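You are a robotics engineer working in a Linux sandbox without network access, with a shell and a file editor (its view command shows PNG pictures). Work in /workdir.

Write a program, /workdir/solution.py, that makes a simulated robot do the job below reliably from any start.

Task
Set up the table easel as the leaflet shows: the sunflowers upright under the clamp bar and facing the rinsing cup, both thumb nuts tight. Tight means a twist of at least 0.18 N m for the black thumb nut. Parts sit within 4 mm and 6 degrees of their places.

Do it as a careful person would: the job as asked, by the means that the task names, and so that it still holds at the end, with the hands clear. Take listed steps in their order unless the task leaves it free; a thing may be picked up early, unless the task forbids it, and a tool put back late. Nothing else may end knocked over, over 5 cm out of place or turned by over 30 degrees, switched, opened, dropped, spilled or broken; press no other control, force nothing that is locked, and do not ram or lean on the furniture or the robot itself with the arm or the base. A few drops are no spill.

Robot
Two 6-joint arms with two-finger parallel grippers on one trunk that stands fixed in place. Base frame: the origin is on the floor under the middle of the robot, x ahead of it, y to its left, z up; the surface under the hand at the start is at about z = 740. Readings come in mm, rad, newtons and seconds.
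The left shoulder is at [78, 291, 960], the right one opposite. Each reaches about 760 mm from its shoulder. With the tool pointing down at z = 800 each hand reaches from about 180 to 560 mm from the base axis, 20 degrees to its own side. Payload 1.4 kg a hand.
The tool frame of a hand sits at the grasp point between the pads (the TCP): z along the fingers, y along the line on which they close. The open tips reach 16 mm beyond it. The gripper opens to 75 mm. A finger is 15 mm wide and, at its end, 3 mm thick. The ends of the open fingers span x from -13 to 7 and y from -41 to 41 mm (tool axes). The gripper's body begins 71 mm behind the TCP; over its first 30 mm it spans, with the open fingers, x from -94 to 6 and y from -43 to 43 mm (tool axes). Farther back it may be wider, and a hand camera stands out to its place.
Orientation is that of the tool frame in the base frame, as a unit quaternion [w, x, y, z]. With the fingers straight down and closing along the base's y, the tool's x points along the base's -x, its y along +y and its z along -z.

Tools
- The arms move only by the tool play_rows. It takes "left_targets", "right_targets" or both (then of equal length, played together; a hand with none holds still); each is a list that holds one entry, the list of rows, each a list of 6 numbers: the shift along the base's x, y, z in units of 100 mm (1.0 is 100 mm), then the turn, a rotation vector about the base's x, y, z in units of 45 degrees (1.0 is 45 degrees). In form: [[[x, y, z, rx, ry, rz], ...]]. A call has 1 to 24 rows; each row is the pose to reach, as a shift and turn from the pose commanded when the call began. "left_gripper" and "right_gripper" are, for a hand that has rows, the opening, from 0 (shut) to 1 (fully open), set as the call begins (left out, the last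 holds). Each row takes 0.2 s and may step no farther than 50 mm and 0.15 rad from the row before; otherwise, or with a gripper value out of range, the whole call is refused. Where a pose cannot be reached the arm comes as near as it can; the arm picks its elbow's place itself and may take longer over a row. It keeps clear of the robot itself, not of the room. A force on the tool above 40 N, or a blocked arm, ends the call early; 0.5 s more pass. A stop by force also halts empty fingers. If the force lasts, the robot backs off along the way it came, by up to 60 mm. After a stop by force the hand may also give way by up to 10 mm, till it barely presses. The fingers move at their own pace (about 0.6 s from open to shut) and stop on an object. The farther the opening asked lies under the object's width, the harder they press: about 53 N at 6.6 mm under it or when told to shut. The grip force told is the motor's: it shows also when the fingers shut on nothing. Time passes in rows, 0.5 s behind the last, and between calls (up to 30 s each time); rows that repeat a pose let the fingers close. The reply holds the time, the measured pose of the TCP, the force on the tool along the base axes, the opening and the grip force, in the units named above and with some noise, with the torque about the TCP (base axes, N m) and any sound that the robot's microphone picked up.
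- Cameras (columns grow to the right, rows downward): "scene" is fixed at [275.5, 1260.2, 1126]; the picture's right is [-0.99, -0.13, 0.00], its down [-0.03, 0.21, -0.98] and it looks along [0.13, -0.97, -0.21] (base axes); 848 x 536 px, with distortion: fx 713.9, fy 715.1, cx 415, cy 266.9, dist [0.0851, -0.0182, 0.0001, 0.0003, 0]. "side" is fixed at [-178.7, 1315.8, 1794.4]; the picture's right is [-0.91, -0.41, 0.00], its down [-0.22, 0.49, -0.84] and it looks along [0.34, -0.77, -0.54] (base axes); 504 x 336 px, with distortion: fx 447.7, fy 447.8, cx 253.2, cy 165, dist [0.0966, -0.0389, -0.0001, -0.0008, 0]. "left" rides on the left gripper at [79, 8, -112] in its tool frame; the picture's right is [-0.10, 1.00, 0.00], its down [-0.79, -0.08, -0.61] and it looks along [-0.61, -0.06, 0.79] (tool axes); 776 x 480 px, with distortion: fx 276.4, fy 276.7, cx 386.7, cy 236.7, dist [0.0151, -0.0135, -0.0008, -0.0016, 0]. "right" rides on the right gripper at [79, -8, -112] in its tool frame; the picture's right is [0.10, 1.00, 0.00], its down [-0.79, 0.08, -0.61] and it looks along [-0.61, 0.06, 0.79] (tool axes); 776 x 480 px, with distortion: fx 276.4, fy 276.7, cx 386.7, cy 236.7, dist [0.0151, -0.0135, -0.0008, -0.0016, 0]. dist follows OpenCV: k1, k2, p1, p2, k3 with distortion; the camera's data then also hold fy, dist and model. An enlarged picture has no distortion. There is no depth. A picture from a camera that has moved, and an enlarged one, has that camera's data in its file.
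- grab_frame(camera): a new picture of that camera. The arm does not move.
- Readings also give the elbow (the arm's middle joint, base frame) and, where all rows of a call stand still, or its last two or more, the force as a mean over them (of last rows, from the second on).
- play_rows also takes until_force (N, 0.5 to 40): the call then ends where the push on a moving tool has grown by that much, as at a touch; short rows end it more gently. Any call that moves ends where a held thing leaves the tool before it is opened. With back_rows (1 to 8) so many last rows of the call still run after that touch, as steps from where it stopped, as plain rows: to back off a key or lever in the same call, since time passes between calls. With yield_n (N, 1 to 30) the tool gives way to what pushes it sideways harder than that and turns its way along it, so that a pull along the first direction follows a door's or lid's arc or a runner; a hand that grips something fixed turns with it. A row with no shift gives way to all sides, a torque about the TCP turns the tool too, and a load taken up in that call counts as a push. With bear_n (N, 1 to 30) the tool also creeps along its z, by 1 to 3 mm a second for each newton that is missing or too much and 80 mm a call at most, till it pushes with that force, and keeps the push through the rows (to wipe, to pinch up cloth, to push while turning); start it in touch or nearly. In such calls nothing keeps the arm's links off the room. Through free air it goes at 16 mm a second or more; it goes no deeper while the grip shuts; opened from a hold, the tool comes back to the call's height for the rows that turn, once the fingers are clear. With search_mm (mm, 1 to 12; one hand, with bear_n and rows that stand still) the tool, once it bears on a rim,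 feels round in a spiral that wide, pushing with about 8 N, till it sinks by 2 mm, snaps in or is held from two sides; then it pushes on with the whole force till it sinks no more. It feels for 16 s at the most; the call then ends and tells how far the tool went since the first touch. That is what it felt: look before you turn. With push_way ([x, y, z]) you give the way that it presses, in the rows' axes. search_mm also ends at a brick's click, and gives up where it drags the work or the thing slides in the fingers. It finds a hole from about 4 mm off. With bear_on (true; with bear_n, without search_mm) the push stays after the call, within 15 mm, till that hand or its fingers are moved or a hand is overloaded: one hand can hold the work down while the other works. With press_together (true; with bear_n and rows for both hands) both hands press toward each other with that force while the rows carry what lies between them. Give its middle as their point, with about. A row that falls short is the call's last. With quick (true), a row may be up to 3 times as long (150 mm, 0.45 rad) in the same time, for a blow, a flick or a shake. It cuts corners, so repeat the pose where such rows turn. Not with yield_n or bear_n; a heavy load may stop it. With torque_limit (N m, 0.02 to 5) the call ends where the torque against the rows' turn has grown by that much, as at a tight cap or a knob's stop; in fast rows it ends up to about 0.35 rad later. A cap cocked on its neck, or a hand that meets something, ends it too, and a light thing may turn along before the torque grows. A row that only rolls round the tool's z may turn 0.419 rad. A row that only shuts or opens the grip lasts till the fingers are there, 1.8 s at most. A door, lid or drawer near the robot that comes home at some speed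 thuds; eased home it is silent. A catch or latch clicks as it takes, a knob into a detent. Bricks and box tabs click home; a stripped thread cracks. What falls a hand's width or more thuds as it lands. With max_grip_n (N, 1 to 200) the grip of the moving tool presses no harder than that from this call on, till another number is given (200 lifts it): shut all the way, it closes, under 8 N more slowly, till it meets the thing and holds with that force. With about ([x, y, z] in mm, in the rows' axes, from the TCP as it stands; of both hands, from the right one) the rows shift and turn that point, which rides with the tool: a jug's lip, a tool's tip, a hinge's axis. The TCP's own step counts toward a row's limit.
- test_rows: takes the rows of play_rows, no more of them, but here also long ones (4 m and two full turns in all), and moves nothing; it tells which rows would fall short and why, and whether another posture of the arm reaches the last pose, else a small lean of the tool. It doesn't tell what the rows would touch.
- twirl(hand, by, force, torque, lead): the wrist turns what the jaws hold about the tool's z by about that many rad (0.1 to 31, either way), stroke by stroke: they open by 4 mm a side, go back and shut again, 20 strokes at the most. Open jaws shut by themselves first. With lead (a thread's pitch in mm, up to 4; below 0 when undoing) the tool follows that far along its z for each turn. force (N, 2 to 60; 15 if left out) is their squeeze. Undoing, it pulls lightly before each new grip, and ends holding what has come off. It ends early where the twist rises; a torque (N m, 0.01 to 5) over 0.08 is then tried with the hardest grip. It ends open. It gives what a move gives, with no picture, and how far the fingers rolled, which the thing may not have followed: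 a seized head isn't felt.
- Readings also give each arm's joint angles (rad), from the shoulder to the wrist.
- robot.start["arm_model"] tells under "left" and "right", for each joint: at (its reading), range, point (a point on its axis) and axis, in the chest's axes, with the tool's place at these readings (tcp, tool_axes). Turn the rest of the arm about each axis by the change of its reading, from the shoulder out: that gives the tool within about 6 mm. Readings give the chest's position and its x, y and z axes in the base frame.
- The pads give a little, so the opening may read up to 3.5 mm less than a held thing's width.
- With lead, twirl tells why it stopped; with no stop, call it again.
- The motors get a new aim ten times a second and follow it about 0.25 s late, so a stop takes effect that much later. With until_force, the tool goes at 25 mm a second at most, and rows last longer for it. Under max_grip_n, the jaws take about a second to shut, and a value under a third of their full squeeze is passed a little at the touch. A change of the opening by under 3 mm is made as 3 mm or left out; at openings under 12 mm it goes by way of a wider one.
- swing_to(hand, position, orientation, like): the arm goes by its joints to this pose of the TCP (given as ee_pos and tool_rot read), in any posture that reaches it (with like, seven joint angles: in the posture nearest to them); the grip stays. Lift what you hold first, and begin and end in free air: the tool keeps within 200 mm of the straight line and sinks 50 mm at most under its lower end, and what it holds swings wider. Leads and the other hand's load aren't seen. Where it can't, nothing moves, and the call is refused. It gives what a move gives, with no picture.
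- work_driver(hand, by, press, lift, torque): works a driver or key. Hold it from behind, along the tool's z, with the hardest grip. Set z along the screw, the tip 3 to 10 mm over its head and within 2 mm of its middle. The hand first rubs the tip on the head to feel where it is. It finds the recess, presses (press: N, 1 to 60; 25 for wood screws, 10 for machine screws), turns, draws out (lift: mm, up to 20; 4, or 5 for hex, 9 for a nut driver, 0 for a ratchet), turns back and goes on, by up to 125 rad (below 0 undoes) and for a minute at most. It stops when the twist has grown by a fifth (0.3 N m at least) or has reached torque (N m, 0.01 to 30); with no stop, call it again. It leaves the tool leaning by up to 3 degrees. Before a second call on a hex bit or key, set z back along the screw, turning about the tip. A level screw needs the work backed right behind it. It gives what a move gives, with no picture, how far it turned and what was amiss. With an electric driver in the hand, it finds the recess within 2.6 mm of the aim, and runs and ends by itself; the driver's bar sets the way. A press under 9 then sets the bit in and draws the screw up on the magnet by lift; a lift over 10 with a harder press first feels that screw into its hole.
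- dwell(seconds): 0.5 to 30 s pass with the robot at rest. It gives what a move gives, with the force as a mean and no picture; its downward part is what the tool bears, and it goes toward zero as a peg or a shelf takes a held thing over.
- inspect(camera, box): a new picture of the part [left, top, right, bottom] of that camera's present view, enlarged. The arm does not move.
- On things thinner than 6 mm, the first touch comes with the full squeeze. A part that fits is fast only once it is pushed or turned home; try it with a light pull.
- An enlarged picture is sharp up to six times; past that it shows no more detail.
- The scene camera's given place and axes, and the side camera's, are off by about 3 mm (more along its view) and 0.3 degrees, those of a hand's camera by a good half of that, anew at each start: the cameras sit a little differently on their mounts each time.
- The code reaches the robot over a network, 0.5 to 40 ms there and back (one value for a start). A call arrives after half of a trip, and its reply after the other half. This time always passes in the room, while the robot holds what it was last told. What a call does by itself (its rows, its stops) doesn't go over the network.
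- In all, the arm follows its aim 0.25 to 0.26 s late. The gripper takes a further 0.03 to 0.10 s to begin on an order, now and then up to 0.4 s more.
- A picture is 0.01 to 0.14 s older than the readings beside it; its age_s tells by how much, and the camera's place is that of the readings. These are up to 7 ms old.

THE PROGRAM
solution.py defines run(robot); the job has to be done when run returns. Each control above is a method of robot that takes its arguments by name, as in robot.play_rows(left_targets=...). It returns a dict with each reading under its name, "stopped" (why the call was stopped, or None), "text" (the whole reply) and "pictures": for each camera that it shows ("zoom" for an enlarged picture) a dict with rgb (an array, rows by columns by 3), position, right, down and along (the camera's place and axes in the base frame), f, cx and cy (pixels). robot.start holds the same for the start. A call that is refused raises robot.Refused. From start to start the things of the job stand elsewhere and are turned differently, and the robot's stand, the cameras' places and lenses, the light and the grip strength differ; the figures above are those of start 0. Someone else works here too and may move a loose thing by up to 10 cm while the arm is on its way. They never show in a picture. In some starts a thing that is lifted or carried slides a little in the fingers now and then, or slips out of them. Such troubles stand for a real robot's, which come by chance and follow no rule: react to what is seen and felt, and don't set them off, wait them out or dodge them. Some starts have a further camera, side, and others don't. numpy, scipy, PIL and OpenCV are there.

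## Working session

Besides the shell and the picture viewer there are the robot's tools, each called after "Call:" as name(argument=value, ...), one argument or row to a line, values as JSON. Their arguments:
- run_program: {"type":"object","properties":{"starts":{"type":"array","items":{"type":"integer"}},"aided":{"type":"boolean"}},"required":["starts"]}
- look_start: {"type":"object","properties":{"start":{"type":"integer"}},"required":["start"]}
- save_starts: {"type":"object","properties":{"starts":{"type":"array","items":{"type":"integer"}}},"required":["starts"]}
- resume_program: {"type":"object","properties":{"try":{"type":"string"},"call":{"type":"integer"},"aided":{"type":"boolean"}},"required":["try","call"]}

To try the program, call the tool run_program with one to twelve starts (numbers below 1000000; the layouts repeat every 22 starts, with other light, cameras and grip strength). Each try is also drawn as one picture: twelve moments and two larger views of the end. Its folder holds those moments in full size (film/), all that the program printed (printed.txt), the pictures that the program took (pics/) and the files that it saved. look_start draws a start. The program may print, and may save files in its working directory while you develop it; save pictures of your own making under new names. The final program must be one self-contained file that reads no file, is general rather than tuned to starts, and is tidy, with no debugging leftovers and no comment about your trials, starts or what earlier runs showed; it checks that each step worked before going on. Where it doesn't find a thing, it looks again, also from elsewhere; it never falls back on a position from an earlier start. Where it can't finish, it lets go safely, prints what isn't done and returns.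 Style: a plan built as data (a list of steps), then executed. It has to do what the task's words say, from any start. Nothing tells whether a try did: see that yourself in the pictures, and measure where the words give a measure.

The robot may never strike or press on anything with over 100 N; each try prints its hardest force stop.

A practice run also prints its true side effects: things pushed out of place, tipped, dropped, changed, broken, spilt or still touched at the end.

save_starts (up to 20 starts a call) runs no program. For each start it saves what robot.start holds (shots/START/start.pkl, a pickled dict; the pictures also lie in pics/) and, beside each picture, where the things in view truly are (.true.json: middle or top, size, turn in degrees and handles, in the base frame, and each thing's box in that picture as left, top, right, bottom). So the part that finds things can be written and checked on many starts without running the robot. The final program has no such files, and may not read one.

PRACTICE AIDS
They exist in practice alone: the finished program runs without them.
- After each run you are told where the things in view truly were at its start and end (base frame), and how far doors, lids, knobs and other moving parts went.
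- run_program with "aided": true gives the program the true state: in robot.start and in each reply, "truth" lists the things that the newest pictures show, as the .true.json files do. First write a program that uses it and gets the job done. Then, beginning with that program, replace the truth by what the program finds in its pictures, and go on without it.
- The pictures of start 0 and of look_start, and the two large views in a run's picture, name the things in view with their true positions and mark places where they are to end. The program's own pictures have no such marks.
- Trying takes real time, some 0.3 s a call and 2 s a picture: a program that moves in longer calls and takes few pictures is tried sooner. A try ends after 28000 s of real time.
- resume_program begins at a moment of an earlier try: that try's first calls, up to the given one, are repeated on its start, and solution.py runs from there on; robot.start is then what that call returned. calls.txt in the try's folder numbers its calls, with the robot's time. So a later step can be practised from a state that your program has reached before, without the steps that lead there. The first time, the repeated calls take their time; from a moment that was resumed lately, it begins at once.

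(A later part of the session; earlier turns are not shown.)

```bash
cd /workdir; cat src/g_grasps.py src/h_plan.py src/h_site.py
```

```text
# ---------------------------------------------------------------- grasps and seats

PAD = np.array([-1.0, 0.0, 8.0])
Grasps = namedtuple("Grasps", "poses widths worth")
Seat = namedtuple("Seat", "pose mouths bases")


def turns_of(count):
    return np.array([pose(R=rot(EZ * 2 * math.pi * k / count)) for k in range(count)])


SYMMETRY = {kind: turns_of(dict(post=2, head=2, cup=24, nut=24).get(kind, 1)) for kind in SHAPES}


def grasp_pose(point, closing, down, lean):
    along = rot(closing * lean) @ down
    return pose(point, np.column_stack([np.cross(closing, along), closing, along])) @ pose(-PAD)


def build_grasps(kind):
    """Tool poses in a part's frame, as an array [grasp, symmetry], with their widths and how good they are."""
    found = []

    def add(point, closing, down, leans, width, worth, lift=True, sides=(1, -1)):
        for lean in np.array(leans) * DEG:
            rise = -down * 8.0 * (abs(math.cos(lean)) + abs(math.sin(lean))) * lift
            for side in sides:
                found.append((grasp_pose(point + rise, side * closing, down, side * lean), width, worth - 0.3 * lean ** 2))

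    leans = (-52, -46, -38, -28, -15, 0, 15, 28, 38, 46, 52)
    if kind == "post":
        for z in (45, 80, 105, 135, 170, 205):
            add(np.array([0, 4.5, z]), EX, EY, (-30, -20, -10, 0, 10, 20, 35, 48), 26 if z < SHOULDER else 18, -abs(z - 90) / 200)
    elif kind == "nut":
        add(3.0 * EZ, EY, -EZ, leans, 28, 0.0, sides=(1,))
    elif kind == "cup":
        add(24.0 * EZ, EY, -EZ, leans, 48, 0.0, sides=(1,))
        add(32.0 * EZ, EY, -EZ, (-61, -58, -55, 46, 52, 58, 64), 48, -0.2, sides=(1,))
    elif kind == "canvas":
        for x in (-30, -15, 0, 15, 30):
            add(np.array([x, 0, 118.0]), EY, -EZ, (-52, -46, -38, -28, -20, -10, 0, 10, 20, 28, 38, 46, 52), 15, -abs(x) / 200, lift=False)
        for x, z, some in ((83, 118, (15, 28, 40, 52, 62, 72, 82, 92)), (83, 85, (62, 72, 82, 92))):
            for s in (1, -1):
                add(np.array([s * x, 0.0, z]), EY, -EZ, s * np.array(some), 15, -0.2, lift=False)
    else:
        middle, width, floor, spots, arm = dict(foot=(0, 44, 21, (0, 30, 60, 95), 90), ledge=(-11, 50, 4, (0, 30, 86, 96), 250),
                                                clamp=(-12, 52, 3, (0, 25, 50, 70), 200), head=(0, 24, 2.5, (0, 30, 72), 200))[kind]
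        for x in sorted({sign * spot for spot in spots for sign in (1, -1)}):
            add(np.array([x, middle, floor]), EY, -EZ, leans, width, -abs(x) / arm, sides=(1,) if kind == "head" else (1, -1))
    poses, widths, worth = (np.array(column) for column in zip(*found))
    return Grasps(SYMMETRY[kind] @ poses[:, None], widths, worth)


GRASPS = {kind: build_grasps(kind) for kind in ("foot", "post", "ledge", "canvas", "clamp", "head", "nut", "cup")}


def build_seats():
    """Where each part belongs in the foot's frame, what it rests on, and the openings on its way down.

    An opening is given by the part's height above its place as it gets there, and by the play (mm) that it has.
    """
    base, posts = BEAM_TOP - MORTISE, ("post1", "post2")
    canvas, top, tip = base + SHOULDER + 26 - LEDGE_GROOVE, base + POST_TOP, base + STUD_TOP
    rows = dict(post1=((-POST_X, 0, base), [(BEAM_TOP, 0.5)], ("foot",)),
                post2=((POST_X, 0, base), [(BEAM_TOP, 0.5)], ("foot",)),
                ledge=((0, 0, base + SHOULDER), [(tip, 2.5), (top, 0.5)], posts),
                canvas=((0, GROOVE_Y, canvas), [(canvas + LEDGE_GROOVE, 0.7)], ("ledge",)),
                clamp=((0, 0, canvas + 130 - CLAMP_GROOVE), [(tip, 2.5), (top, 0.5), (canvas + 130, None)], posts),
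                head=((0, 0, top), [(tip, 0.6)], posts),
                nut1=((-POST_X, 0, top + 14), [(tip, 0.5)], posts[:1]),
                nut2=((POST_X, 0, top + 14), [(tip, 0.5)], posts[1:]),
                cup=((0, RECESS_Y, PLATE_TOP - RECESS), [(PLATE_TOP, 0.7)], ("foot",)))
    return {name: Seat(pose(place), [(z - place[2], play) for z, play in mouths], bases)
            for name, (place, mouths, bases) in rows.items()}


SEATS = build_seats()
# ---------------------------------------------------------------- choosing grasps and places

Hold = namedtuple("Hold", "hand index tool width tilt score")
Carry = namedtuple("Carry", "part hold spot score")
Haul = namedtuple("Haul", "hand tools end score")
LIFT, HOVER, GAPE, NONE = 40.0, 14.0, 20.0, -np.inf
NOTCH, FIRST_STROKE, GOOD_STROKE = 15 * DEG, 4, 7
HAUL_COST, FINGERTIPS = 4.0, np.array([(x, y, 16.0) for x in (-9, 7) for y in (-3.5, 3.5)])


def relay_cost(part):
    """How bad it is to put a part down on its way; the canvas would have to stand on its narrow edge."""
    return 9.0 if part.kind == "canvas" else 2.2


def best_of(*moves):
    return max(filter(None, moves), key=lambda move: move.score, default=None)


def tilts(part):
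    return np.array((0, 7, -7, 13, -13, 19, -19, 25, -25) if part.kind == "canvas" else (0,)) * DEG


def backoff(T, distance):
    """Tool poses drawn back from a grasp, along the fingers and upward."""
    B, closing = T.copy(), T[..., :3, 1]
    B[..., :3, 3] += distance * unit(0.6 * (EZ - closing * closing[..., 2:]) - T[..., :3, 2])
    return B


def ease(room):
    """A score for a posture's distance from the arm's limits."""
    return np.where(room > 0.025, np.log(np.clip(room / 0.3, 0.02, 1.0)), NONE)


def roominess(gaps):
    return np.where(gaps > 1.5, 0.6 * np.log(np.clip(gaps / 5.5, 0.02, 1.0)), NONE)


def over_stroke(scores, notches):
    """For each turn of a round grasp: the worst score on a clockwise stroke of so many notches from there."""
    return np.min([np.roll(scores, k, axis=-1) for k in range(notches + 1)], axis=0)


def rocked(T, tools, tilt):
    """Grasps that meet a standing part at a slant, and the same once the part has been tipped to suit them."""
    pads, R = apply(tools.reshape(-1, 4, 4), PAD[None])[:, 0], rot(T[:3, 0] * tilt)
    first = pose(R=R) @ tools.reshape(-1, 4, 4)
    first[:, :3, 3] += pads - pads @ R.T
    return first.reshape(tools.shape), turned(np.eye(4), T[:3, 0] * tilt, T[:3, 3]) @ tools


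def dragged(T, tip, pivot, step, count):
    """The poses of a part that is dragged by one point, step by step, while it swings about another."""
    poses, pivot = [T], apply(inv(T), pivot)
    for k in range(count):
        before, after = (apply(poses[-1], pivot) - tip - j * step for j in (k, k + 1))
        poses.append(turned(shifted(poses[-1], step), np.cross(unit(before), unit(after))[2] * EZ, tip + (k + 1) * step))
    return np.array(poses)


def varied(poses, scores, count):
    """Up to so many poses on the table, the best first, leaving out those much like an earlier one."""
    scores = scores.copy()
    for _ in range(count):
        if scores.max(initial=NONE) == NONE:
            return
        T = poses[scores.argmax()]
        yield T
        scores[(np.abs(poses[:, :2, 3] - T[:2, 3]).max(1) < 35) & ((poses[:, :3, :3] * T[:3, :3]).sum((1, 2)) > 2.85)] = NONE


class FloorPlan:
    """The table from above: for each point, how far it is from the nearest thing and from the known rim."""

    CELL, CORNER, SIZE = 4.0, np.array([100.0, -800.0]), (400, 230)

    def __init__(self, scene, rim):
        free, table = np.ones(self.SIZE, np.uint8), np.zeros(self.SIZE, np.uint8)
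        for part, T in scene.items():
            for solid in part.shape.solids:
                cv2.fillConvexPoly(free, cv2.convexHull(self.cells(apply(T, solid.corners))), 0)
        cv2.fillConvexPoly(table, cv2.convexHull(self.cells(rim)), 1)
        self.free = cv2.distanceTransform(free, cv2.DIST_L2, 5) * self.CELL
        self.outside = cv2.distanceTransform(1 - table, cv2.DIST_L2, 5) * self.CELL

    def cells(self, P):
        return np.clip(np.rint((P[..., :2] - self.CORNER) / self.CELL), 0, np.array(self.SIZE[::-1]) - 1).astype(np.int32)

    def room(self, shape, poses, overhang=0.0):
        """The gap around a part for an array of poses; negative where it may not be on the table."""
        i, j = np.moveaxis(self.cells(apply(poses, shape.skin[::1 + len(shape.skin) // 400])), -1, 0)
        return np.where(self.outside[j, i].max(1) > overhang, -1.0, self.free[j, i].min(1))


class Planner:
    def __init__(self, world):
        self.world, self.rim, self.whim = world, None, 0.0
        self.fits = {name: self.fitting_grasps(name) for name in SEATS}

    def scene(self, *without):
        """The poses of all that stands on the table, but for these parts and what sits on them."""
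        world = self.world
        return {part: world.place(part) for part in world.present()
                if not world.carrier(part) and part not in without and part.parent not in without}

    def assembled(self, site, name):
        """The easel at a site, as it stands before the named part goes on."""
        parts, names = self.world.parts, list(SEATS)
        return {parts["foot"]: site, **{parts[n]: site @ SEATS[n].pose for n in names[:names.index(name)]}}

    def fitting_grasps(self, name):
        """Which grasps leave the hand clear of the easel as the part goes on."""
        part, seat, site = self.world.parts[name], SEATS[name], flat_pose(0, 0, 0)
        grasps, scene = GRASPS[part.kind], self.assembled(site, name)
        gaps = np.zeros(grasps.poses.shape[:2])
        for width in np.unique(grasps.widths):
            tools = (site @ seat.pose @ grasps.poses[grasps.widths == width]).reshape(-1, 4, 4)
            space = Space(self.world, "left", width + GAPE / 2, scene=scene, alone=True, trunk=False)
            gaps[grasps.widths == width] = space.hand_clearance(tools).reshape(-1, gaps.shape[1])
        return gaps > 1.5

    def holds(self, hand, part, T, scene, rise=LIFT, among=True, tilt=0.0, gape=GAPE):
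        """Scores [grasp, symmetry] for taking hold of a part at T and raising it, or for the reverse."""
        grasps = GRASPS[part.kind]
        tools, gripped = rocked(T, T @ grasps.poses, tilt)
        stages = [tools, backoff(tools, 25.0), backoff(tools, 55.0), shifted(gripped, rise / 2 * EZ), shifted(gripped, rise * EZ)]
        q = self.world.joints(hand, np.array(stages))
        scores = np.where(among, ease(slack(q).min(0)), NONE)
        for width in np.unique(grasps.widths):
            gaps = np.full(scores.shape, 40.0)
            around = Space(self.world, hand, min(width + gape, 75.0), scene={**scene, part: T}, alone=True)
            lifting = Space(self.world, hand, width, scene=scene, alone=True)
            for postures, space in zip(q, [around] * 3 + [lifting] * 2):
                left = (scores > NONE) & (gaps > 1.5) & (grasps.widths == width)[:, None]
                if left.any():
                    gaps[left] = np.minimum(gaps[left], space.clearance(postures[left]))
            scores = scores + roominess(gaps)
        return scores - DICE.uniform(0.0, self.whim, (len(scores), 1))

    def seat_scores(self, hand, part, site, scene):
        """Scores [grasp, symmetry] for putting the part in its place."""
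        seat = SEATS[part.name]
        scores = self.holds(hand, part, site @ seat.pose, scene, seat.mouths[0][0] + HOVER, self.fits[part.name], gape=GAPE * 0.7)
        return (over_stroke(scores, FIRST_STROKE) if part.kind == "nut" else scores) + GRASPS[part.kind].worth[:, None]

    def picks(self, hand, part, T, scene):
        """For each grasp, the best score for picking a part up by it."""
        return np.max([self.holds(hand, part, T, scene, tilt=tilt).max(1) - 6.4 * abs(tilt) for tilt in tilts(part)], axis=0)

    def best_hold(self, part, T, scene, uses):
        """The best way to pick a part up, given for each hand what each grasp is good for."""
        grasps, best = GRASPS[part.kind], None
        for tilt in tilts(part):
            for hand, use in uses.items():
                use = use - 6.4 * abs(tilt)
                if use.max() > (best.score if best else NONE):
                    scores = self.holds(hand, part, T, scene, among=(use > NONE)[:, None], tilt=tilt) + use[:, None]
                    g, k = np.unravel_index(scores.argmax(), scores.shape)
                    if scores[g, k] > (best.score if best else NONE):
                        best = Hold(hand, g, grasps.poses[g, k], grasps.widths[g], tilt, scores[g, k])
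        return best

    def transfer(self, part, site, scene):
        """The first move in getting a part to its place, a Carry or a Haul; None if there is none."""
        T = self.world.place(part)
        uses = {hand: self.seat_scores(hand, part, site, scene).max(1) for hand in SIDE}
        if max(use.max() for use in uses.values()) == NONE:
            return None
        return self.carry(part, T, scene, uses) or best_of(self.clearing(part, T, scene, uses), self.haul(part, T, scene, uses))

    def carry(self, part, T, scene, uses):
        """How to pick a part up, and where on the table to put it first (None: it goes straight to its place)."""
        hold = self.best_hold(part, T, scene, uses)
        straight = hold and Carry(part, hold, None, hold.score)
        if hold and hold.score > max(use.max() for use in uses.values()) - relay_cost(part):
            return straight
        return best_of(straight, next(self.relays(part, T, scene, uses), None))

    def clearing(self, part, T, scene, uses):
        """A Carry that takes one of the later parts out of this one's way."""
        names, parts = list(SEATS), self.world.parts
        for other in sorted((parts[name] for name in names[names.index(part.name) + 1:]), key=relay_cost):
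            rest = {p: place for p, place in scene.items() if p is not other}
            if other in scene and np.linalg.norm((scene[other] - T)[:3, 3]) < 400 and self.carry(part, T, rest, uses):
                for move in self.relays(other, scene[other], {**rest, part: T}, dict.fromkeys(SIDE, GRASPS[other.kind].worth)):
                    onward = self.carry(part, T, {**rest, other: move.spot}, uses)
                    if onward:
                        return move._replace(score=move.score + onward.score)
        return None

    def regrip(self, part, seat, scene):
        """A hold on a part that is on its way down to its seat, by which to take it there."""
        grasps, T = GRASPS[part.kind], self.world.place(part)
        scores = np.array([self.holds(hand, part, T, scene, 10.0, gape=0.7 * GAPE) + self.holds(hand, part, seat, scene, 10.0, gape=0.7 * GAPE)
                           for hand in SIDE]) + grasps.worth[:, None]
        h, g, k = np.unravel_index(scores.argmax(), scores.shape)
        return Hold(list(SIDE)[h], g, grasps.poses[g, k], grasps.widths[g], 0.0, scores.max()) if scores.max() > NONE else None

    def stroke(self, part, seat):
        """The hold from which a nut is turned best, and how far (rad) it can be turned clockwise from there."""
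        grasps, lengths = GRASPS["nut"], range(2, 14)
        scores = np.array([self.holds(hand, part, seat, self.scene(part), 1.0, gape=0.7 * GAPE) for hand in SIDE])
        runs = np.array([over_stroke(scores, notches) + 2.0 * math.log(notches) for notches in lengths]) + grasps.worth[:, None]
        if runs.max() == NONE:
            raise Setback("neither hand can turn the nut")
        n, h, g, k = np.unravel_index(runs.argmax(), runs.shape)
        return Hold(list(SIDE)[h], g, grasps.poses[g, k], grasps.widths[g], 0.0, runs.max()), lengths[n] * NOTCH

    def aside(self, hold, part):
        """A free spot on the table where a held part can be put down as it lay."""
        scene, grasps = self.scene(), GRASPS[part.kind]
        spots, room = self.spots(part, part.rest, scene)
        room = room + ease(slack(self.world.joints(hold.hand, spots[:, None] @ grasps.poses[hold.index]))).max(1)
        only = (np.arange(len(grasps.worth)) == hold.index)[:, None]
        tried = [part.rest] if part.kind == "canvas" else [*spots[np.argsort(-room)[:20]], part.rest]
        return next((spot for spot in tried if self.holds(hold.hand, part, spot, scene, among=only).max() > NONE), part.rest)

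    def spots(self, part, rest, scene):
        """Free poses on the table for a part that lies as in `rest`, and a score for the room around each."""
        turns = range(0, 360, 20) if len(SYMMETRY[part.kind]) < 24 else (0,)
        rest = levelled(rest)
        middle = apply(rest, part.shape.middle)[:2]
        lowest = apply(rest, part.shape.corners)[:, 2].min()
        poses = np.array([flat_pose(x, y, a * DEG) for x in range(300, 600, 30) for y in range(-420, 421, 30) for a in turns])
        poses = poses @ shifted(rest, -np.r_[middle, lowest])
        room = FloorPlan(scene, self.rim).room(part.shape, poses, overhang=12.0)
        return poses[room > 18], np.log(np.minimum(room[room > 18] / 70, 1.0))

    def reach(self, part, poses, scores):
        """For an array of a part's poses: the best that the joints make of the grasps, given their scores for each hand."""
        grasps, legs = GRASPS[part.kind], [np.full(len(poses), NONE)]
        for hand, score in scores.items():
            for g in np.argsort(-score)[:min(16, (score > NONE).sum())]:
                legs.append(ease(slack(self.world.joints(hand, poses[:, None] @ grasps.poses[g]))).max(1) + score[g])
        return np.max(legs, axis=0)

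    def lying(self, part, T):
        """For each grasp: 0 if the hand stays clear of the table in it, else NONE."""
        space = Space(self.world, "left", 50.0, scene={}, alone=True, trunk=False)
        return np.where(space.hand_clearance(T @ GRASPS[part.kind].poses[:, 0]) > 1.5, 0.0, NONE)

    def relays(self, part, T, scene, uses):
        """Carries, the likeliest first, to spots on the table from which the part can go on to its place."""
        worth, lying = GRASPS[part.kind].worth, self.lying(part, T)
        picks = {hand: self.picks(hand, part, T, scene) + worth for hand in SIDE}
        spots, guess = self.spots(part, T, scene)
        guess += self.reach(part, spots, picks) + self.reach(part, spots, {hand: use + lying for hand, use in uses.items()})
        for spot in varied(spots, guess, 25):
            onward = self.best_hold(part, spot, scene, uses)
            first = onward and self.best_hold(part, T, scene, {
                hand: self.holds(hand, part, spot, scene, among=(picks[hand] > NONE)[:, None]).max(1) + worth for hand in SIDE})
            if first:
                yield Carry(part, first, spot, min(first.score, onward.score) - relay_cost(part))

    def haul(self, part, T, scene, uses):
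        """How a fingertip can press on one end of a long part and drag it to where it can be picked up."""
        if part.kind in ("canvas", "nut", "cup"):
            return None
        shape, plan, options = part.shape, FloorPlan(scene, self.rim), []
        sizes, middle, top = shape.hi - shape.lo, apply(T, shape.middle), apply(T, shape.corners)[:, 2].max()
        along, close = T[:3, sizes.argmax()] * sizes.max(), min(plan.room(shape, T[None], 99.0)[0], 8.0)
        for end in (along, -along):
            tip = np.r_[(middle + 0.35 * end)[:2], top]
            for step in turns_of(18)[:, :3, 0] * 10.0:
                way = dragged(T, tip, middle - 0.25 * end, step, 15)
                free = np.cumprod(plan.room(shape, way, overhang=15.0) >= close).sum() * (unit(end) @ unit(step) > -0.4)
                options += [(tip + np.outer(range(count), step), way[count - 1]) for count in (5, 8, 12, 16) if count <= free]
        if not options:
            return None
        ends, grasps = np.array([end for _, end in options]), GRASPS[part.kind]
        guess = np.log(np.clip(plan.room(shape, ends, 15.0) / 50, 0.05, 1.0)) - np.array([len(tips) for tips, _ in options]) / 20
        guess += np.max([ease(slack(self.world.joints(hand, ends[:, None] @ grasps.poses[self.lying(part, T) == 0, k]))).max(1)
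                         for hand in SIDE for k in range(grasps.poses.shape[1])], axis=0)
        for k in np.argsort(-guess)[:min(40, (guess > NONE).sum())]:
            hand, tools = self.stroking(options[k][0], {**scene, part: T})
            onward = hand and self.carry(part, ends[k], scene, uses)
            if onward:
                return Haul(hand, tools, ends[k], onward.score - HAUL_COST)
        return None

    def stroking(self, tips, scene):
        """The hand, and its poses, in which the shut fingers' lowest corner best goes through these points."""
        best = NONE, None, None
        for hand in SIDE:
            out, space = tips[0] - arm_base(hand), Space(self.world, hand, 0.0, scene=scene, alone=True)
            turns = np.array([pose(R=tool_axes(math.atan2(out[1], out[0]) + heading * DEG, lean * DEG) @ rot(EZ * roll * DEG))
                              for heading in (0, -30, 30) for lean in (10, 20, 30, 39, 47) for roll in (0, -45, 45, -90, 90)])
            corners = apply(turns, FINGERTIPS)
            turns[:, :3, 3] = -corners[np.arange(len(turns)), corners[..., 2].argmin(1)]
            tools = np.array([shifted(turns, tip) for tip in tips])
            q = self.world.joints(hand, np.concatenate([shifted(tools[::3], 5 * EZ), shifted(tools[[0, -1]], LIFT * EZ)]))
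            scores = ease(slack(q).min(0)) - turns[:, 2, 2] - 0.2 * np.abs(q[0, :, 5])
            for k in np.argsort(-scores)[:min(20, (scores > best[0]).sum())]:
                if space.clearance(q[:, k]).min() > 4.0:
                    best = scores[k], hand, tools[:, k]
                    break
        return best[1:]
# ---------------------------------------------------------------- where the foot should stand

MOVE_COST, HOPELESS = 1.5, -40.0
SITES = np.array([flat_pose(x, y, a * DEG) for x in range(350, 600, 25) for y in range(-250, 251, 25) for a in range(0, 360, 15)])


class Siting:
    """Weighs, for the steps that are left, the places to which the foot could be moved."""

    def __init__(self, planner):
        self.planner, self.world, self.foot = planner, planner.world, planner.world.parts["foot"]
        self.ratings, self.rough = {}, {}
        posts = [self.world.parts[name] for name in ("post1", "post2")]
        self.sites = SITES[FloorPlan(planner.scene(self.foot, *posts), planner.rim).room(self.foot.shape, SITES, 25.0) > 14]

    def guess(self, name):
        """For each site: how well the arms reach a part's place there, going by their joints alone."""
        if name not in self.rough:
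            planner, part, seat = self.planner, self.world.parts[name], SEATS[name]
            grasps, fits, T = GRASPS[part.kind], planner.fits[name], self.world.place(part)
            best, relayed = np.full(len(self.sites), HOPELESS), planner.lying(part, T) - relay_cost(part)
            for hand in SIDE:
                picks = np.maximum(planner.picks(hand, part, T, planner.scene(part, self.foot)), relayed) + grasps.worth
                for g in np.flatnonzero(fits.any(1) & (picks > NONE)):
                    tools = self.sites[:, None] @ seat.pose @ grasps.poses[g, fits[g] | (part.kind == "nut")]
                    stages = np.array([tools, backoff(tools, 55.0), shifted(tools, (seat.mouths[0][0] + HOVER) * EZ)])
                    wrist = tools[..., :3, 3] - 200 * tools[..., :3, 2]
                    scores = np.where((wrist[..., 0] < 240) & (wrist[..., 2] < 930), NONE, ease(slack(inverse(hand, stages)).min(0) - 0.02))
                    best = np.maximum(best, (over_stroke(scores, GOOD_STROKE) if part.kind == "nut" else scores).max(1) + picks[g])
            self.rough[name] = best
        return self.rough[name]

    def rating(self, site, name):
        """The same for one site, with all that is in the way."""
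        key = site.tobytes(), name
        if key not in self.ratings:
            part, easel = self.world.parts[name], self.planner.assembled(site, name)
            move = self.planner.transfer(part, site, {**self.planner.scene(part, *easel), **easel})
            self.ratings[key] = move.score if move else HOPELESS
        return self.ratings[key]

    @staticmethod
    def phases(names):
        """The steps to be done at the next site, and those before which the foot can be moved once more."""
        posts = [name for name in names if PARTS[name] == "post"]
        return (posts, names[len(posts):]) if posts else (names, [])

    def prospect(self, site, names, enough=NONE):
        """The score of all the steps from a site on; it is not worked out further once it is below `enough`."""
        (now, later), score = self.phases(names), 0.0
        for name in now:
            score += self.rating(site, name) * (2.0 if name == names[0] and self.rating(site, name) == HOPELESS else 1.0)
            if score < enough:
                return score
        return score + (self.best(site, later, 3)[0] if later else 0.0)

    def best(self, here, names, patience=12):
        """The best score for the steps, and the move of the foot that it takes (None: it stays)."""
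        easel = self.planner.assembled(here, names[0])
        scene, (now, later) = self.planner.scene(*easel), self.phases(names)
        room = FloorPlan(scene, self.planner.rim).room(self.foot.shape, self.sites, 25.0)
        guess = sum(map(self.guess, now)) + np.where(room > 14, 1.2 * np.log(np.clip(room / 70, 0.1, 1.0)), NONE) - MOVE_COST
        if later:
            afterwards = sum(map(self.guess, later))
            guess += np.maximum(afterwards, 0.8 * afterwards.max(initial=NONE) + 0.2 * afterwards - MOVE_COST)
        score, move, tried = self.prospect(here, names), None, 0
        for site in varied(self.sites, guess, 10 * patience):
            if tried >= (3 if score > HOPELESS else patience) or guess[(self.sites == site).all((1, 2))] < score:
                break
            way = self.foot_move(here, site, scene, {part: inv(here) @ T for part, T in easel.items() if part is not self.foot})
            if way:
                tried, prospect = tried + 1, self.prospect(site, names, score + MOVE_COST) - MOVE_COST
                if prospect > score:
                    score, move = prospect, way
        return score, move

    def foot_move(self, here, site, scene, riders):
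        """A hold and a way: the foot slides where that is free; while it is bare it may be lifted over what lies between."""
        world, foot, grasps = self.world, self.foot, GRASPS["foot"]
        shift, turn, best = site[:3, 3] - here[:3, 3], wrap(yaw_of(site) - yaw_of(here)), None
        for rise in (0.0,) if riders else (0.0, 42.0):
            plan = FloorPlan({p: T for p, T in scene.items() if apply(T, p.shape.corners)[:, 2].max() > TABLE + rise - 14}, self.planner.rim)
            for angle in (turn, turn - math.copysign(2 * math.pi, turn)):
                way = np.array([shifted(turned(here, s * angle * EZ, here[:3, 3]), s * shift) for s in np.linspace(0, 1, 13)])
                if abs(angle) > 4.0 or plan.room(foot.shape, way[1:], overhang=45.0).min() < 8:
                    continue
                way = np.concatenate([[here], shifted(way, rise * EZ), [site]])
                for hand in SIDE:
                    q = world.joints(hand, way[:, None] @ grasps.poses[:, 0])
                    steady = (np.abs(np.diff(q[1:-1], axis=0)).max((0, 2)) < 0.7) & ((grasps.worth > -0.6) | (rise == 0))
                    scores = np.where(steady, ease(slack(q).min(0)) + grasps.worth, NONE) - rise / 60
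                    for T in (here, site):
                        around = {**scene, **{part: T @ local for part, local in riders.items()}}
                        scores += self.planner.holds(hand, foot, T, around, 1.0, (scores > (best[0].score if best else NONE))[:, None])[:, 0]
                    space = Space(world, hand, grasps.widths[0], scene=scene, alone=True)
                    for g in np.argsort(-scores)[:4]:
                        if scores[g] > (best[0].score if best else NONE) and space.clearance(q[:, g]).min() > 6:
                            best = Hold(hand, g, grasps.poses[g, 0], grasps.widths[g], 0.0, scores[g]), way
        return best
```

```bash
cd /workdir; cat src/j_hands.py
```

```text
# ---------------------------------------------------------------- handling the parts

GRIP, HAUL_PRESS = dict(cup=18.0, canvas=30.0, nut=30.0), 5.0
PARKED = {hand: inverse(hand, pose((205, 500 * s, 975), tool_axes(0.95 * s, 0.25))) for hand, s in SIDE.items()}


class Hands:
    def __init__(self, rig, eyes, planner):
        self.rig, self.eyes, self.planner, self.world = rig, eyes, planner, rig.world
        self.foot, self.grips = self.world.parts["foot"], {}

    def space(self, hand, opening=0.0):
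        world = self.world
        load = [part for part in world.present() if world.carrier(part) == hand]
        return Space(world, hand, max(opening, world.opening[hand]),
                     load=[(part.shape, inv(world.tool(hand)) @ world.place(part)) for part in load])

    def check(self, hand, stopped):
        """Raise if the held part is gone or the move was cut short."""
        part = self.world.held(hand)
        if part and self.world.opening[hand] < self.grips[hand].width - 6:
            self.rig.grip(hand, self.grips[hand].width + 0.7 * GAPE)
            self.lose(part)
            raise Setback(f"the {part.kind} slipped out of the fingers")
        if stopped:
            raise Setback(f"the {hand} arm stopped: {stopped}")

    def lose(self, part):
        """A part is not where it was thought to be: it has fallen along its way down, or lies somewhere else."""
        world, T = self.world, self.world.place(part)
        part.last, part.fitted = T[:3, 3], False
        if part is self.foot:
            world.put(part, None, flat_pose(*T[:2, 3], yaw_of(T)), doubt((5, 5, 0.05), (0.02, 0.02, 3)))
        elif isinstance(part.parent, str) and self.engaged(part, 25.0):
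            world.attach(part, self.foot)
        elif part.parent is not None:
            part.parent = part.local = None
        part.sure = False

    def confirm(self, parts, cameras, points=None):
        missing = self.eyes.watch(parts, cameras, points)
        for part in missing:
            if part.parent is None:
                self.lose(part)
        if missing:
            raise Setback(f"the {missing[0].kind} is not where it was expected")

    # Through free air

    def travel(self, hand, q, opening=None, then=()):
        """Go to a posture; the other arm first gets out of its way, and of the postures that follow."""
        space = self.space(hand, opening or 0.0)
        way = space.route(self.world.q[hand], q) if space.gap_to_other(np.array([q, *then])).min() > 25 else None
        if way is None:
            self.park(OTHER[hand])
            way = self.space(hand, opening or 0.0).route(self.world.q[hand], q, 4000)
        self.go(hand, way, opening)

    def go(self, hand, way, opening=None):
        if way is None:
            raise Setback(f"the {hand} arm has no free way")
        for q in way[1:]:
            self.check(hand, self.rig.follow(hand, [q], 0.7 if self.world.held(hand) else 1.0, opening=opening))

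    def park(self, hand):
        if not np.allclose(self.world.q[hand], PARKED[hand], atol=0.1):
            self.go(hand, self.space(hand).route(self.world.q[hand], PARKED[hand], 4000))

    def slide(self, hand, *targets, **options):
        self.check(hand, self.rig.slide(hand, *targets, **options))

    # Taking and letting go

    def pads(self, hand):
        return self.world.tool(hand) @ pose(PAD)

    def grasp(self, part, hold):
        """Go to a part, looking at it on the way, and shut the fingers on it."""
        world, hand, before = self.world, hold.hand, self.world.place(part)

        def aim(distance):
            T = world.place(part)
            if np.linalg.norm(apply(T, part.shape.corners) - apply(before, part.shape.corners), axis=1).max() > 18:
                raise Setback(f"the {part.kind} has moved")
            return backoff(rocked(T, T @ hold.tool, hold.tilt)[0], distance)

        opening = min(hold.width + (GAPE + 40 * abs(hold.tilt) if part.parent is None else 0.7 * GAPE), 75.0)
        self.travel(hand, world.joints(hand, aim(55.0)), opening, then=[world.joints(hand, aim(0.0))])
        self.confirm([part], [hand, "scene"])
        self.slide(hand, aim(20.0))
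        self.confirm([part], [hand], around(apply(aim(0.0), PAD), 90))
        self.slide(hand, aim(10.0), aim(1.5), pace=0.3)
        self.rig.settle(hand, aim(0.0), apply(aim(0.0), PAD), 1.2, 1.2, 3)
        if hold.tilt:
            T = world.place(part)
            self.rig.bear(hand, [between(aim(0.0), rocked(T, T @ hold.tool, hold.tilt)[1], s) for s in np.linspace(0.1, 1, 10)],
                          T[:3, 3], np.zeros(3), opening=0.0, max_grip_n=6.0)
            part.local = turned(T, T[:3, 0] * hold.tilt, T[:3, 3])
            world.loosen(part, doubt(3.0, 4.0))
        self.shut(part, hold)

    def squeeze(self, hand, width, force):
        """Shut the fingers; tells whether they came to rest on something of this width."""
        for _ in range(4):
            self.rig.grip(hand, 0.0, max_grip_n=force)
            excess = self.world.opening[hand] - width
            if excess < 0.7 and self.rig.reply[hand + "_grasp_force"] > 0.6 * min(force, 40.0):
                break
        return -5.0 < excess < 2.5

    def shut(self, part, hold, force=None):
        world, hand = self.world, hold.hand
        if not self.squeeze(hand, hold.width, force or GRIP.get(part.kind, 200.0)):
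            self.rig.grip(hand, min(hold.width + GAPE, 75.0))
            self.withdraw(hand)
            raise Setback(f"the fingers did not get hold of the {part.kind}")
        self.grips[hand], part.fitted = hold, False
        part.rest = part.local if part.parent is None else part.rest
        world.attach(part, hand)
        world.loosen(part, doubt((0.7, 2.0, 0.7), (1.5, 1.0, 1.5)), self.pads(hand))
        world.assume(part, hand, inv(hold.tool), self.pads(hand), doubt((30, 0.3, 30), (0.4, 30, 0.3)))

    def review(self, hand, cameras, size, points=None, others=()):
        """Look how the held part sits; it may have slid between the pads by about `size` mm or degrees."""
        part = self.world.held(hand)
        self.world.loosen(part, doubt((size, 0.05, size), (0.1, size, 0.1)), self.pads(hand))
        self.confirm([part, *others], cameras, points)

    def pick(self, part, hold):
        self.grasp(part, hold)
        up = self.world.place(part)[:3, 2] if hold.tilt else EZ
        T = self.world.tool(hold.hand)
        self.slide(hold.hand, shifted(T, 18 * up), shifted(T, 18 * up + (LIFT - 18) * EZ), pace=0.3)
        self.review(hold.hand, [hold.hand, "scene"], 2.0)

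    def open(self, hand, width):
        """Ease the push and open the fingers a little wider than the thing between them."""
        T = self.world.tool(hand)
        self.rig.bear(hand, [T], T[:3, 3], np.zeros(3))
        self.rig.grip(hand, min(width + 0.7 * GAPE, 75.0))

    def release(self, hand, parent):
        """Let go of the held part and draw back."""
        world, part = self.world, self.world.held(hand)
        self.open(hand, self.grips[hand].width)
        world.attach(part, parent)
        world.loosen(part, doubt(1.0, 1.0))
        self.withdraw(hand)
        return part

    def withdraw(self, hand):
        T = self.world.tool(hand)
        ways = [backoff(T, 55.0), shifted(T, -55 * T[:3, 2]), shifted(T, 55 * EZ), backoff(T, 28.0), shifted(T, -28 * T[:3, 2])]
        q = self.world.joints(hand, np.array([[between(T, B, s) for s in (0.15, 0.3, 0.6, 1.0)] for B in ways]))
        gaps = self.space(hand).clearance(q.reshape(-1, 6)).reshape(len(ways), -1)
        scores = np.minimum(gaps.min(1), 4.0) + 0.1 * np.minimum(gaps[:, -1], 20.0) + 100 * np.minimum(slack(q).min(1), 0.0)
        self.slide(hand, ways[np.argmax(scores - 0.1 * np.arange(len(ways)))], pace=0.35)

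    def orient(self, hand, scores):
        """Give the held part the one of its equivalent frames that scores best where it is going."""
        part, hold = self.world.held(hand), self.grips[hand]
        if scores[hold.index].max() == NONE:
            raise Setback(f"the {part.kind} cannot be taken to its place as it is held")
        tool = GRASPS[part.kind].poses[hold.index, scores[hold.index].argmax()]
        self.world.relabel(part, hold.tool @ inv(tool))
        self.grips[hand] = hold._replace(tool=tool)

    def put_down(self, hand, spot):
        """Set the held part on the table."""
        world, part = self.world, self.world.held(hand)
        only = (np.arange(len(GRASPS[part.kind].worth)) == self.grips[hand].index)[:, None]
        self.orient(hand, self.planner.holds(hand, part, spot, self.planner.scene(), among=only))
        self.travel(hand, world.joints(hand, shifted(spot, LIFT * EZ) @ inv(part.local)), then=[world.joints(hand, spot @ inv(part.local))])
        self.review(hand, [hand, "scene"], 3.0)
        self.slide(hand, shifted(spot, 7 * EZ) @ inv(part.local), pace=0.4)
        self.rig.settle(hand, shifted(spot, 5 * EZ) @ inv(part.local), spot[:3, 3], 1.5, 0.8, 2)
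        self.touch_down(hand, spot)
        self.let_stand(hand, spot)

    def touch_down(self, hand, spot):
        part = self.world.held(hand)
        for _ in range(10):
            height = self.world.place(part)[2, 3] - spot[2, 3]
            self.check(hand, self.rig.bear(hand, [shifted(spot, (height - k) * EZ) @ inv(part.local) for k in (1.5, 3.0)],
                                           spot[:3, 3], -1.0 * EZ * (height < 2)))
            now = self.world.place(part)[2, 3] - spot[2, 3]
            if now < -4 or now < 1.5 and height - now < 1.0:
                break

    def let_stand(self, hand, spot):
        """Let go of a part that stands on the table as `spot` does, and look where it is."""
        world, part = self.world, self.release(hand, None)
        T, middle = world.place(part), pose(apply(world.place(part), part.shape.middle))
        level = turned(spot, rotvec(T[:3, :3] @ spot[:3, :3].T) * EZ, spot[:3, 3])
        level[:2, 3] += (middle[:3, 3] - apply(level, part.shape.middle))[:2]
        world.put(part, None, level, np.zeros(6))
        world.loosen(part, doubt((3, 3, 0.05), (0.02, 0.02, 2)), middle)
        self.confirm([part], [hand, "scene"])

    def haul(self, part, haul):
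        """Press a fingertip on a part and drag it over the table."""
        world, hand, before = self.world, haul.hand, self.world.place(part)
        self.travel(hand, world.joints(hand, shifted(haul.tools[0], LIFT * EZ)), 0.0, then=world.joints(hand, haul.tools))
        self.confirm([part], [hand, "scene"])
        tip = min(apply(haul.tools[0], FINGERTIPS), key=lambda corner: corner[2])
        shift = apply(world.place(part) @ inv(before), tip) - tip
        if np.linalg.norm(shift) > 18:
            raise Setback(f"the {part.kind} has moved")
        tools = shifted(haul.tools, shift)
        self.slide(hand, shifted(tools[0], 4 * EZ), pace=0.3)
        self.rig.settle(hand, shifted(tools[0], 3 * EZ), tip + shift, 2.0, 2.0, 2)
        stopped = (self.rig.bear(hand, tools[[0]], tip, -1.5 * EZ) or self.rig.bear(hand, tools[[0, 0]], tip, -HAUL_PRESS * EZ)
                   or self.rig.bear(hand, tools, tip, HAUL_PRESS * (0.3 * unit(tools[-1, :3, 3] - tools[0, :3, 3]) - EZ)))
        self.rig.bear(hand, [world.tool(hand)], tip, np.zeros(3))
        world.put(part, None, haul.end, doubt(20.0, 10.0))
        self.lose(part)
        self.slide(hand, shifted(world.tool(hand), LIFT * EZ), pace=0.35, opening=GAPE)
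        self.check(hand, stopped)

    def move_foot(self, hold, way):
        world, hand = self.world, hold.hand
        self.travel(hand, world.joints(hand, backoff(way[0] @ hold.tool, 55.0)), then=world.joints(hand, way @ hold.tool))
        self.grasp(self.foot, hold)
        lifted = way[1, 2, 3] > TABLE + 1
        targets = [shifted(T, (2.0 if k < len(way) - 2 or not lifted else 8.0) * EZ) @ inv(self.foot.local) for k, T in enumerate(way[1:])]
        self.slide(hand, *targets, pace=0.35)
        if lifted:
            self.review(hand, [hand, "scene"], 3.0)
        self.touch_down(hand, way[-1])
        self.let_stand(hand, way[-1])

    # Fitting a part

    def seat(self, part, height=0.0):
        """The pose that a part should have at a height above its place, going by what it rests on."""
        world, seat, site = self.world, SEATS[part.name], self.world.place(self.foot)
        T = site @ shifted(seat.pose, height * EZ)
        if seat.bases == ("foot",):
            return T
        moves = [world.place(world.parts[name]) @ inv(site @ SEATS[name].pose) for name in seat.bases]
        if len(moves) == 1:
            return moves[0] @ T
        a, b = (apply(move @ T, x * EX) for move, x in zip(moves, (-POST_X, POST_X)))
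        return pose((a + b) / 2, rot(EZ * np.cross(T[:3, 0], unit(b - a))[2]) @ T[:3, :3])

    def height(self, part):
        return (inv(self.seat(part)) @ self.world.place(part))[2, 3]

    def misfit(self, part, height=None):
        """How far (mm) and how askew (degrees) a part is from the line to its place, or from one height on it."""
        D = inv(self.seat(part, self.height(part) if height is None else height)) @ self.world.place(part)
        turn = math.acos(min(D[2, 2], 1.0)) if part.kind in ("nut", "cup") else np.linalg.norm(rotvec(D[:3, :3]))
        return np.linalg.norm(D[:3, 3]), turn / DEG

    def engaged(self, part, above=0.0):
        """Whether a part is in line with its place and below the first opening on its way, or so far above it."""
        if part is self.foot:
            return False
        shift, turn = self.misfit(part)
        return shift < 9 and turn < 12 and -8 < self.height(part) < SEATS[part.name].mouths[0][0] + above

    def caught(self, part):
        """Whether a part is so far down its way that it would stay in it when let go of."""
        if not self.engaged(part):
            return False
        mouth = min(mouth for mouth, play in SEATS[part.name].mouths if play)
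        return self.height(part) < mouth - (0.7 if part.kind == "nut" else min(mouth / 3, 8.0))

    def aim(self, part, height, sideways=(0, 0), yaw=0.0):
        return self.seat(part, height) @ pose((*sideways, 0), rot(EZ * yaw)) @ inv(part.local)

    def focus(self, part, height):
        """Points around the spot where a part meets what it goes on."""
        half = np.clip(part.shape.hi[0] + 25, 50, 110)
        return apply(self.seat(part, height), [(x, y, z) for x in (-half, half) for y in (-40, 40) for z in (-55, 60)])

    def bases(self, part):
        return [self.world.parts[name] for name in SEATS[part.name].bases]

    def disturb(self, size):
        """Allow that the easel has been pushed about by so many millimetres."""
        self.world.loosen(self.foot, doubt((size, size, 0.05), (0.05 * size, 0.05 * size, size / 2)))
        self.world.sway(0.15 * min(size, 2.0))

    def examine(self, hand, part, size):
        """Look from all sides how the held part stands to its place; either may have moved by about `size`."""
        self.disturb(size)
        self.review(hand, self.eyes.fixed[:1] + [OTHER[hand], hand] + self.eyes.fixed[1:], size,
                    self.focus(part, self.height(part)), [self.foot])

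    def bring(self, hand):
        """Carry the held part over its place, with the other hand's camera set to watch."""
        world, part = self.world, self.world.held(hand)
        self.orient(hand, self.planner.seat_scores(hand, part, world.place(self.foot), self.planner.scene()))
        top = SEATS[part.name].mouths[0][0]
        down = world.joints(hand, np.array([self.aim(part, top + HOVER), self.aim(part, top / 2), self.aim(part, 0.0)]))
        if slack(down).min() < 0:
            raise Setback(f"the {part.kind} cannot be taken to its place as it is held")
        higher = [q for q in world.joints(hand, np.array([self.aim(part, top + h) for h in (32, 24)])) if slack(q) > 0.02]
        self.travel(hand, (higher + [down[0]])[0], then=down)
        self.station(OTHER[hand], part, down)
        self.examine(hand, part, 3.0)

    def station(self, hand, part, keep_clear):
        points = self.focus(part, SEATS[part.name].mouths[0][0] - 10)
        for q in self.eyes.best_viewpoints(hand, points, part, self.bases(part), keep_clear):
            way = self.space(hand).route(self.world.q[hand], q)
            if way:
                return self.go(hand, way)

    def align(self, hand, part, mouth, play):
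        """Stop just above an opening and set the part over it."""
        if self.height(part) > mouth + 7:
            self.slide(hand, self.aim(part, mouth + 7), pace=0.3)
        self.examine(hand, part, 0.7)
        self.rig.settle(hand, self.aim(part, mouth + 3.5), self.seat(part, mouth + 3.5)[:3, 3], play * 1.3, 0.5, 4)
        self.check(hand, None)

    def sink(self, hand, part, end, step):
        """Lower the part to a height, working it round where it catches; tells whether it got there."""
        stalls, lowest = 0, self.height(part)
        for _ in range(20 + int(lowest - end) // 3):
            height = self.height(part)
            if height < end + 0.7 or stalls and end == 0 and lowest < 2.5:
                return True
            if stalls == 7:
                break
            goal = lowest - (2.5 if stalls else np.clip(lowest - end, 2.5, step))
            if stalls:
                angles, radius = np.arange(8) * math.pi / 4 * (-1) ** stalls, min(1.2 + 0.6 * stalls, 3.2)
                poses = [self.aim(part, goal, (radius * math.cos(a), radius * math.sin(a)), 0.4 * radius * DEG * math.sin(1.5 * a))
                         for a in angles]
            else:
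                poses = [self.aim(part, h) for h in np.linspace(height, goal, 3)[1:-1]]
            self.check(hand, self.rig.bear(hand, poses + [self.aim(part, goal)], self.seat(part, height)[:3, 3], -min(stalls, 4) * EZ))
            stalls = stalls + 1 if lowest - self.height(part) < max(0.3 * (lowest - goal), 1.2 * bool(stalls)) else 0
            lowest = min(lowest, self.height(part))
            if stalls in (2, 4, 6):
                self.examine(hand, part, 1.5)
                lowest = self.height(part)
        return False

    def insert(self, hand):
        part = self.world.held(hand)
        for mouth, play in SEATS[part.name].mouths:
            if self.height(part) > mouth - 4:
                if play:
                    self.align(hand, part, mouth, play)
                if not (self.sink(hand, part, mouth + 3, 10.0) and self.sink(hand, part, max(mouth - 5, 0), 2.5)):
                    raise Setback(f"the {part.kind} does not go in")
        if not self.sink(hand, part, 0, 10.0):
            raise Setback(f"the {part.kind} does not go all the way down")
        self.check(hand, self.rig.bear(hand, [self.aim(part, self.height(part) - 2)] * 2, self.seat(part)[:3, 3], -4.0 * EZ))

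    def lift_out(self, hand):
        part = self.world.held(hand)
        top = SEATS[part.name].mouths[0][0] + HOVER
        self.slide(hand, *[self.aim(part, h) for h in np.linspace(self.height(part), top, 4)[1:]], pace=0.25)

    def suppose(self, part, height):
        """Take a part to be on its way down at about this height, with the play that it has there."""
        self.world.put(part, self.foot, inv(self.world.place(self.foot)) @ self.seat(part, height), np.zeros(6))
        play = doubt((3.0, 0.6, 2.0), (2.0, 0.5, 0.5)) if part.kind == "canvas" else doubt((0.6, 0.6, 2.0), 0.9)
        self.world.loosen(part, play, self.seat(part, height + min(part.shape.middle[2], 20.0)))

    def inspect(self, part, cameras):
        """Look whether a part that has been let go of sits in its place."""
        self.suppose(part, 0.0)
        self.disturb(1.5)
        if self.eyes.watch([self.foot, part], cameras, self.focus(part, 0.0)):
            part.sure = False
            raise Setback(f"the {part.kind} does not show in its place")
        shift, turn = self.misfit(part, min(self.height(part), 0.0))
        part.fitted = shift < 3.0 and turn < 4.0
        if not part.fitted:
            raise Setback(f"the {part.kind} sits {shift:.0f} mm and {turn:.0f} degrees off its place")

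    def trace(self, part):
        """Look along a part's way down for where it has come to rest."""
        top = SEATS[part.name].mouths[0][0]
        self.disturb(3.0)
        self.confirm([self.foot], self.eyes.fixed + list(SIDE), np.vstack([self.focus(part, 0.0), self.focus(part, top)]))
        heights, backing = np.linspace(0, top, int(top / 7) + 2), []
        for height in heights:
            self.suppose(part, height)
            backing.append(sum(self.eyes.backing(part)) * (1.0 if height else 1.05))
        self.suppose(part, heights[np.argmax(backing)])
        part.sure = self.eyes.accept(part)
```

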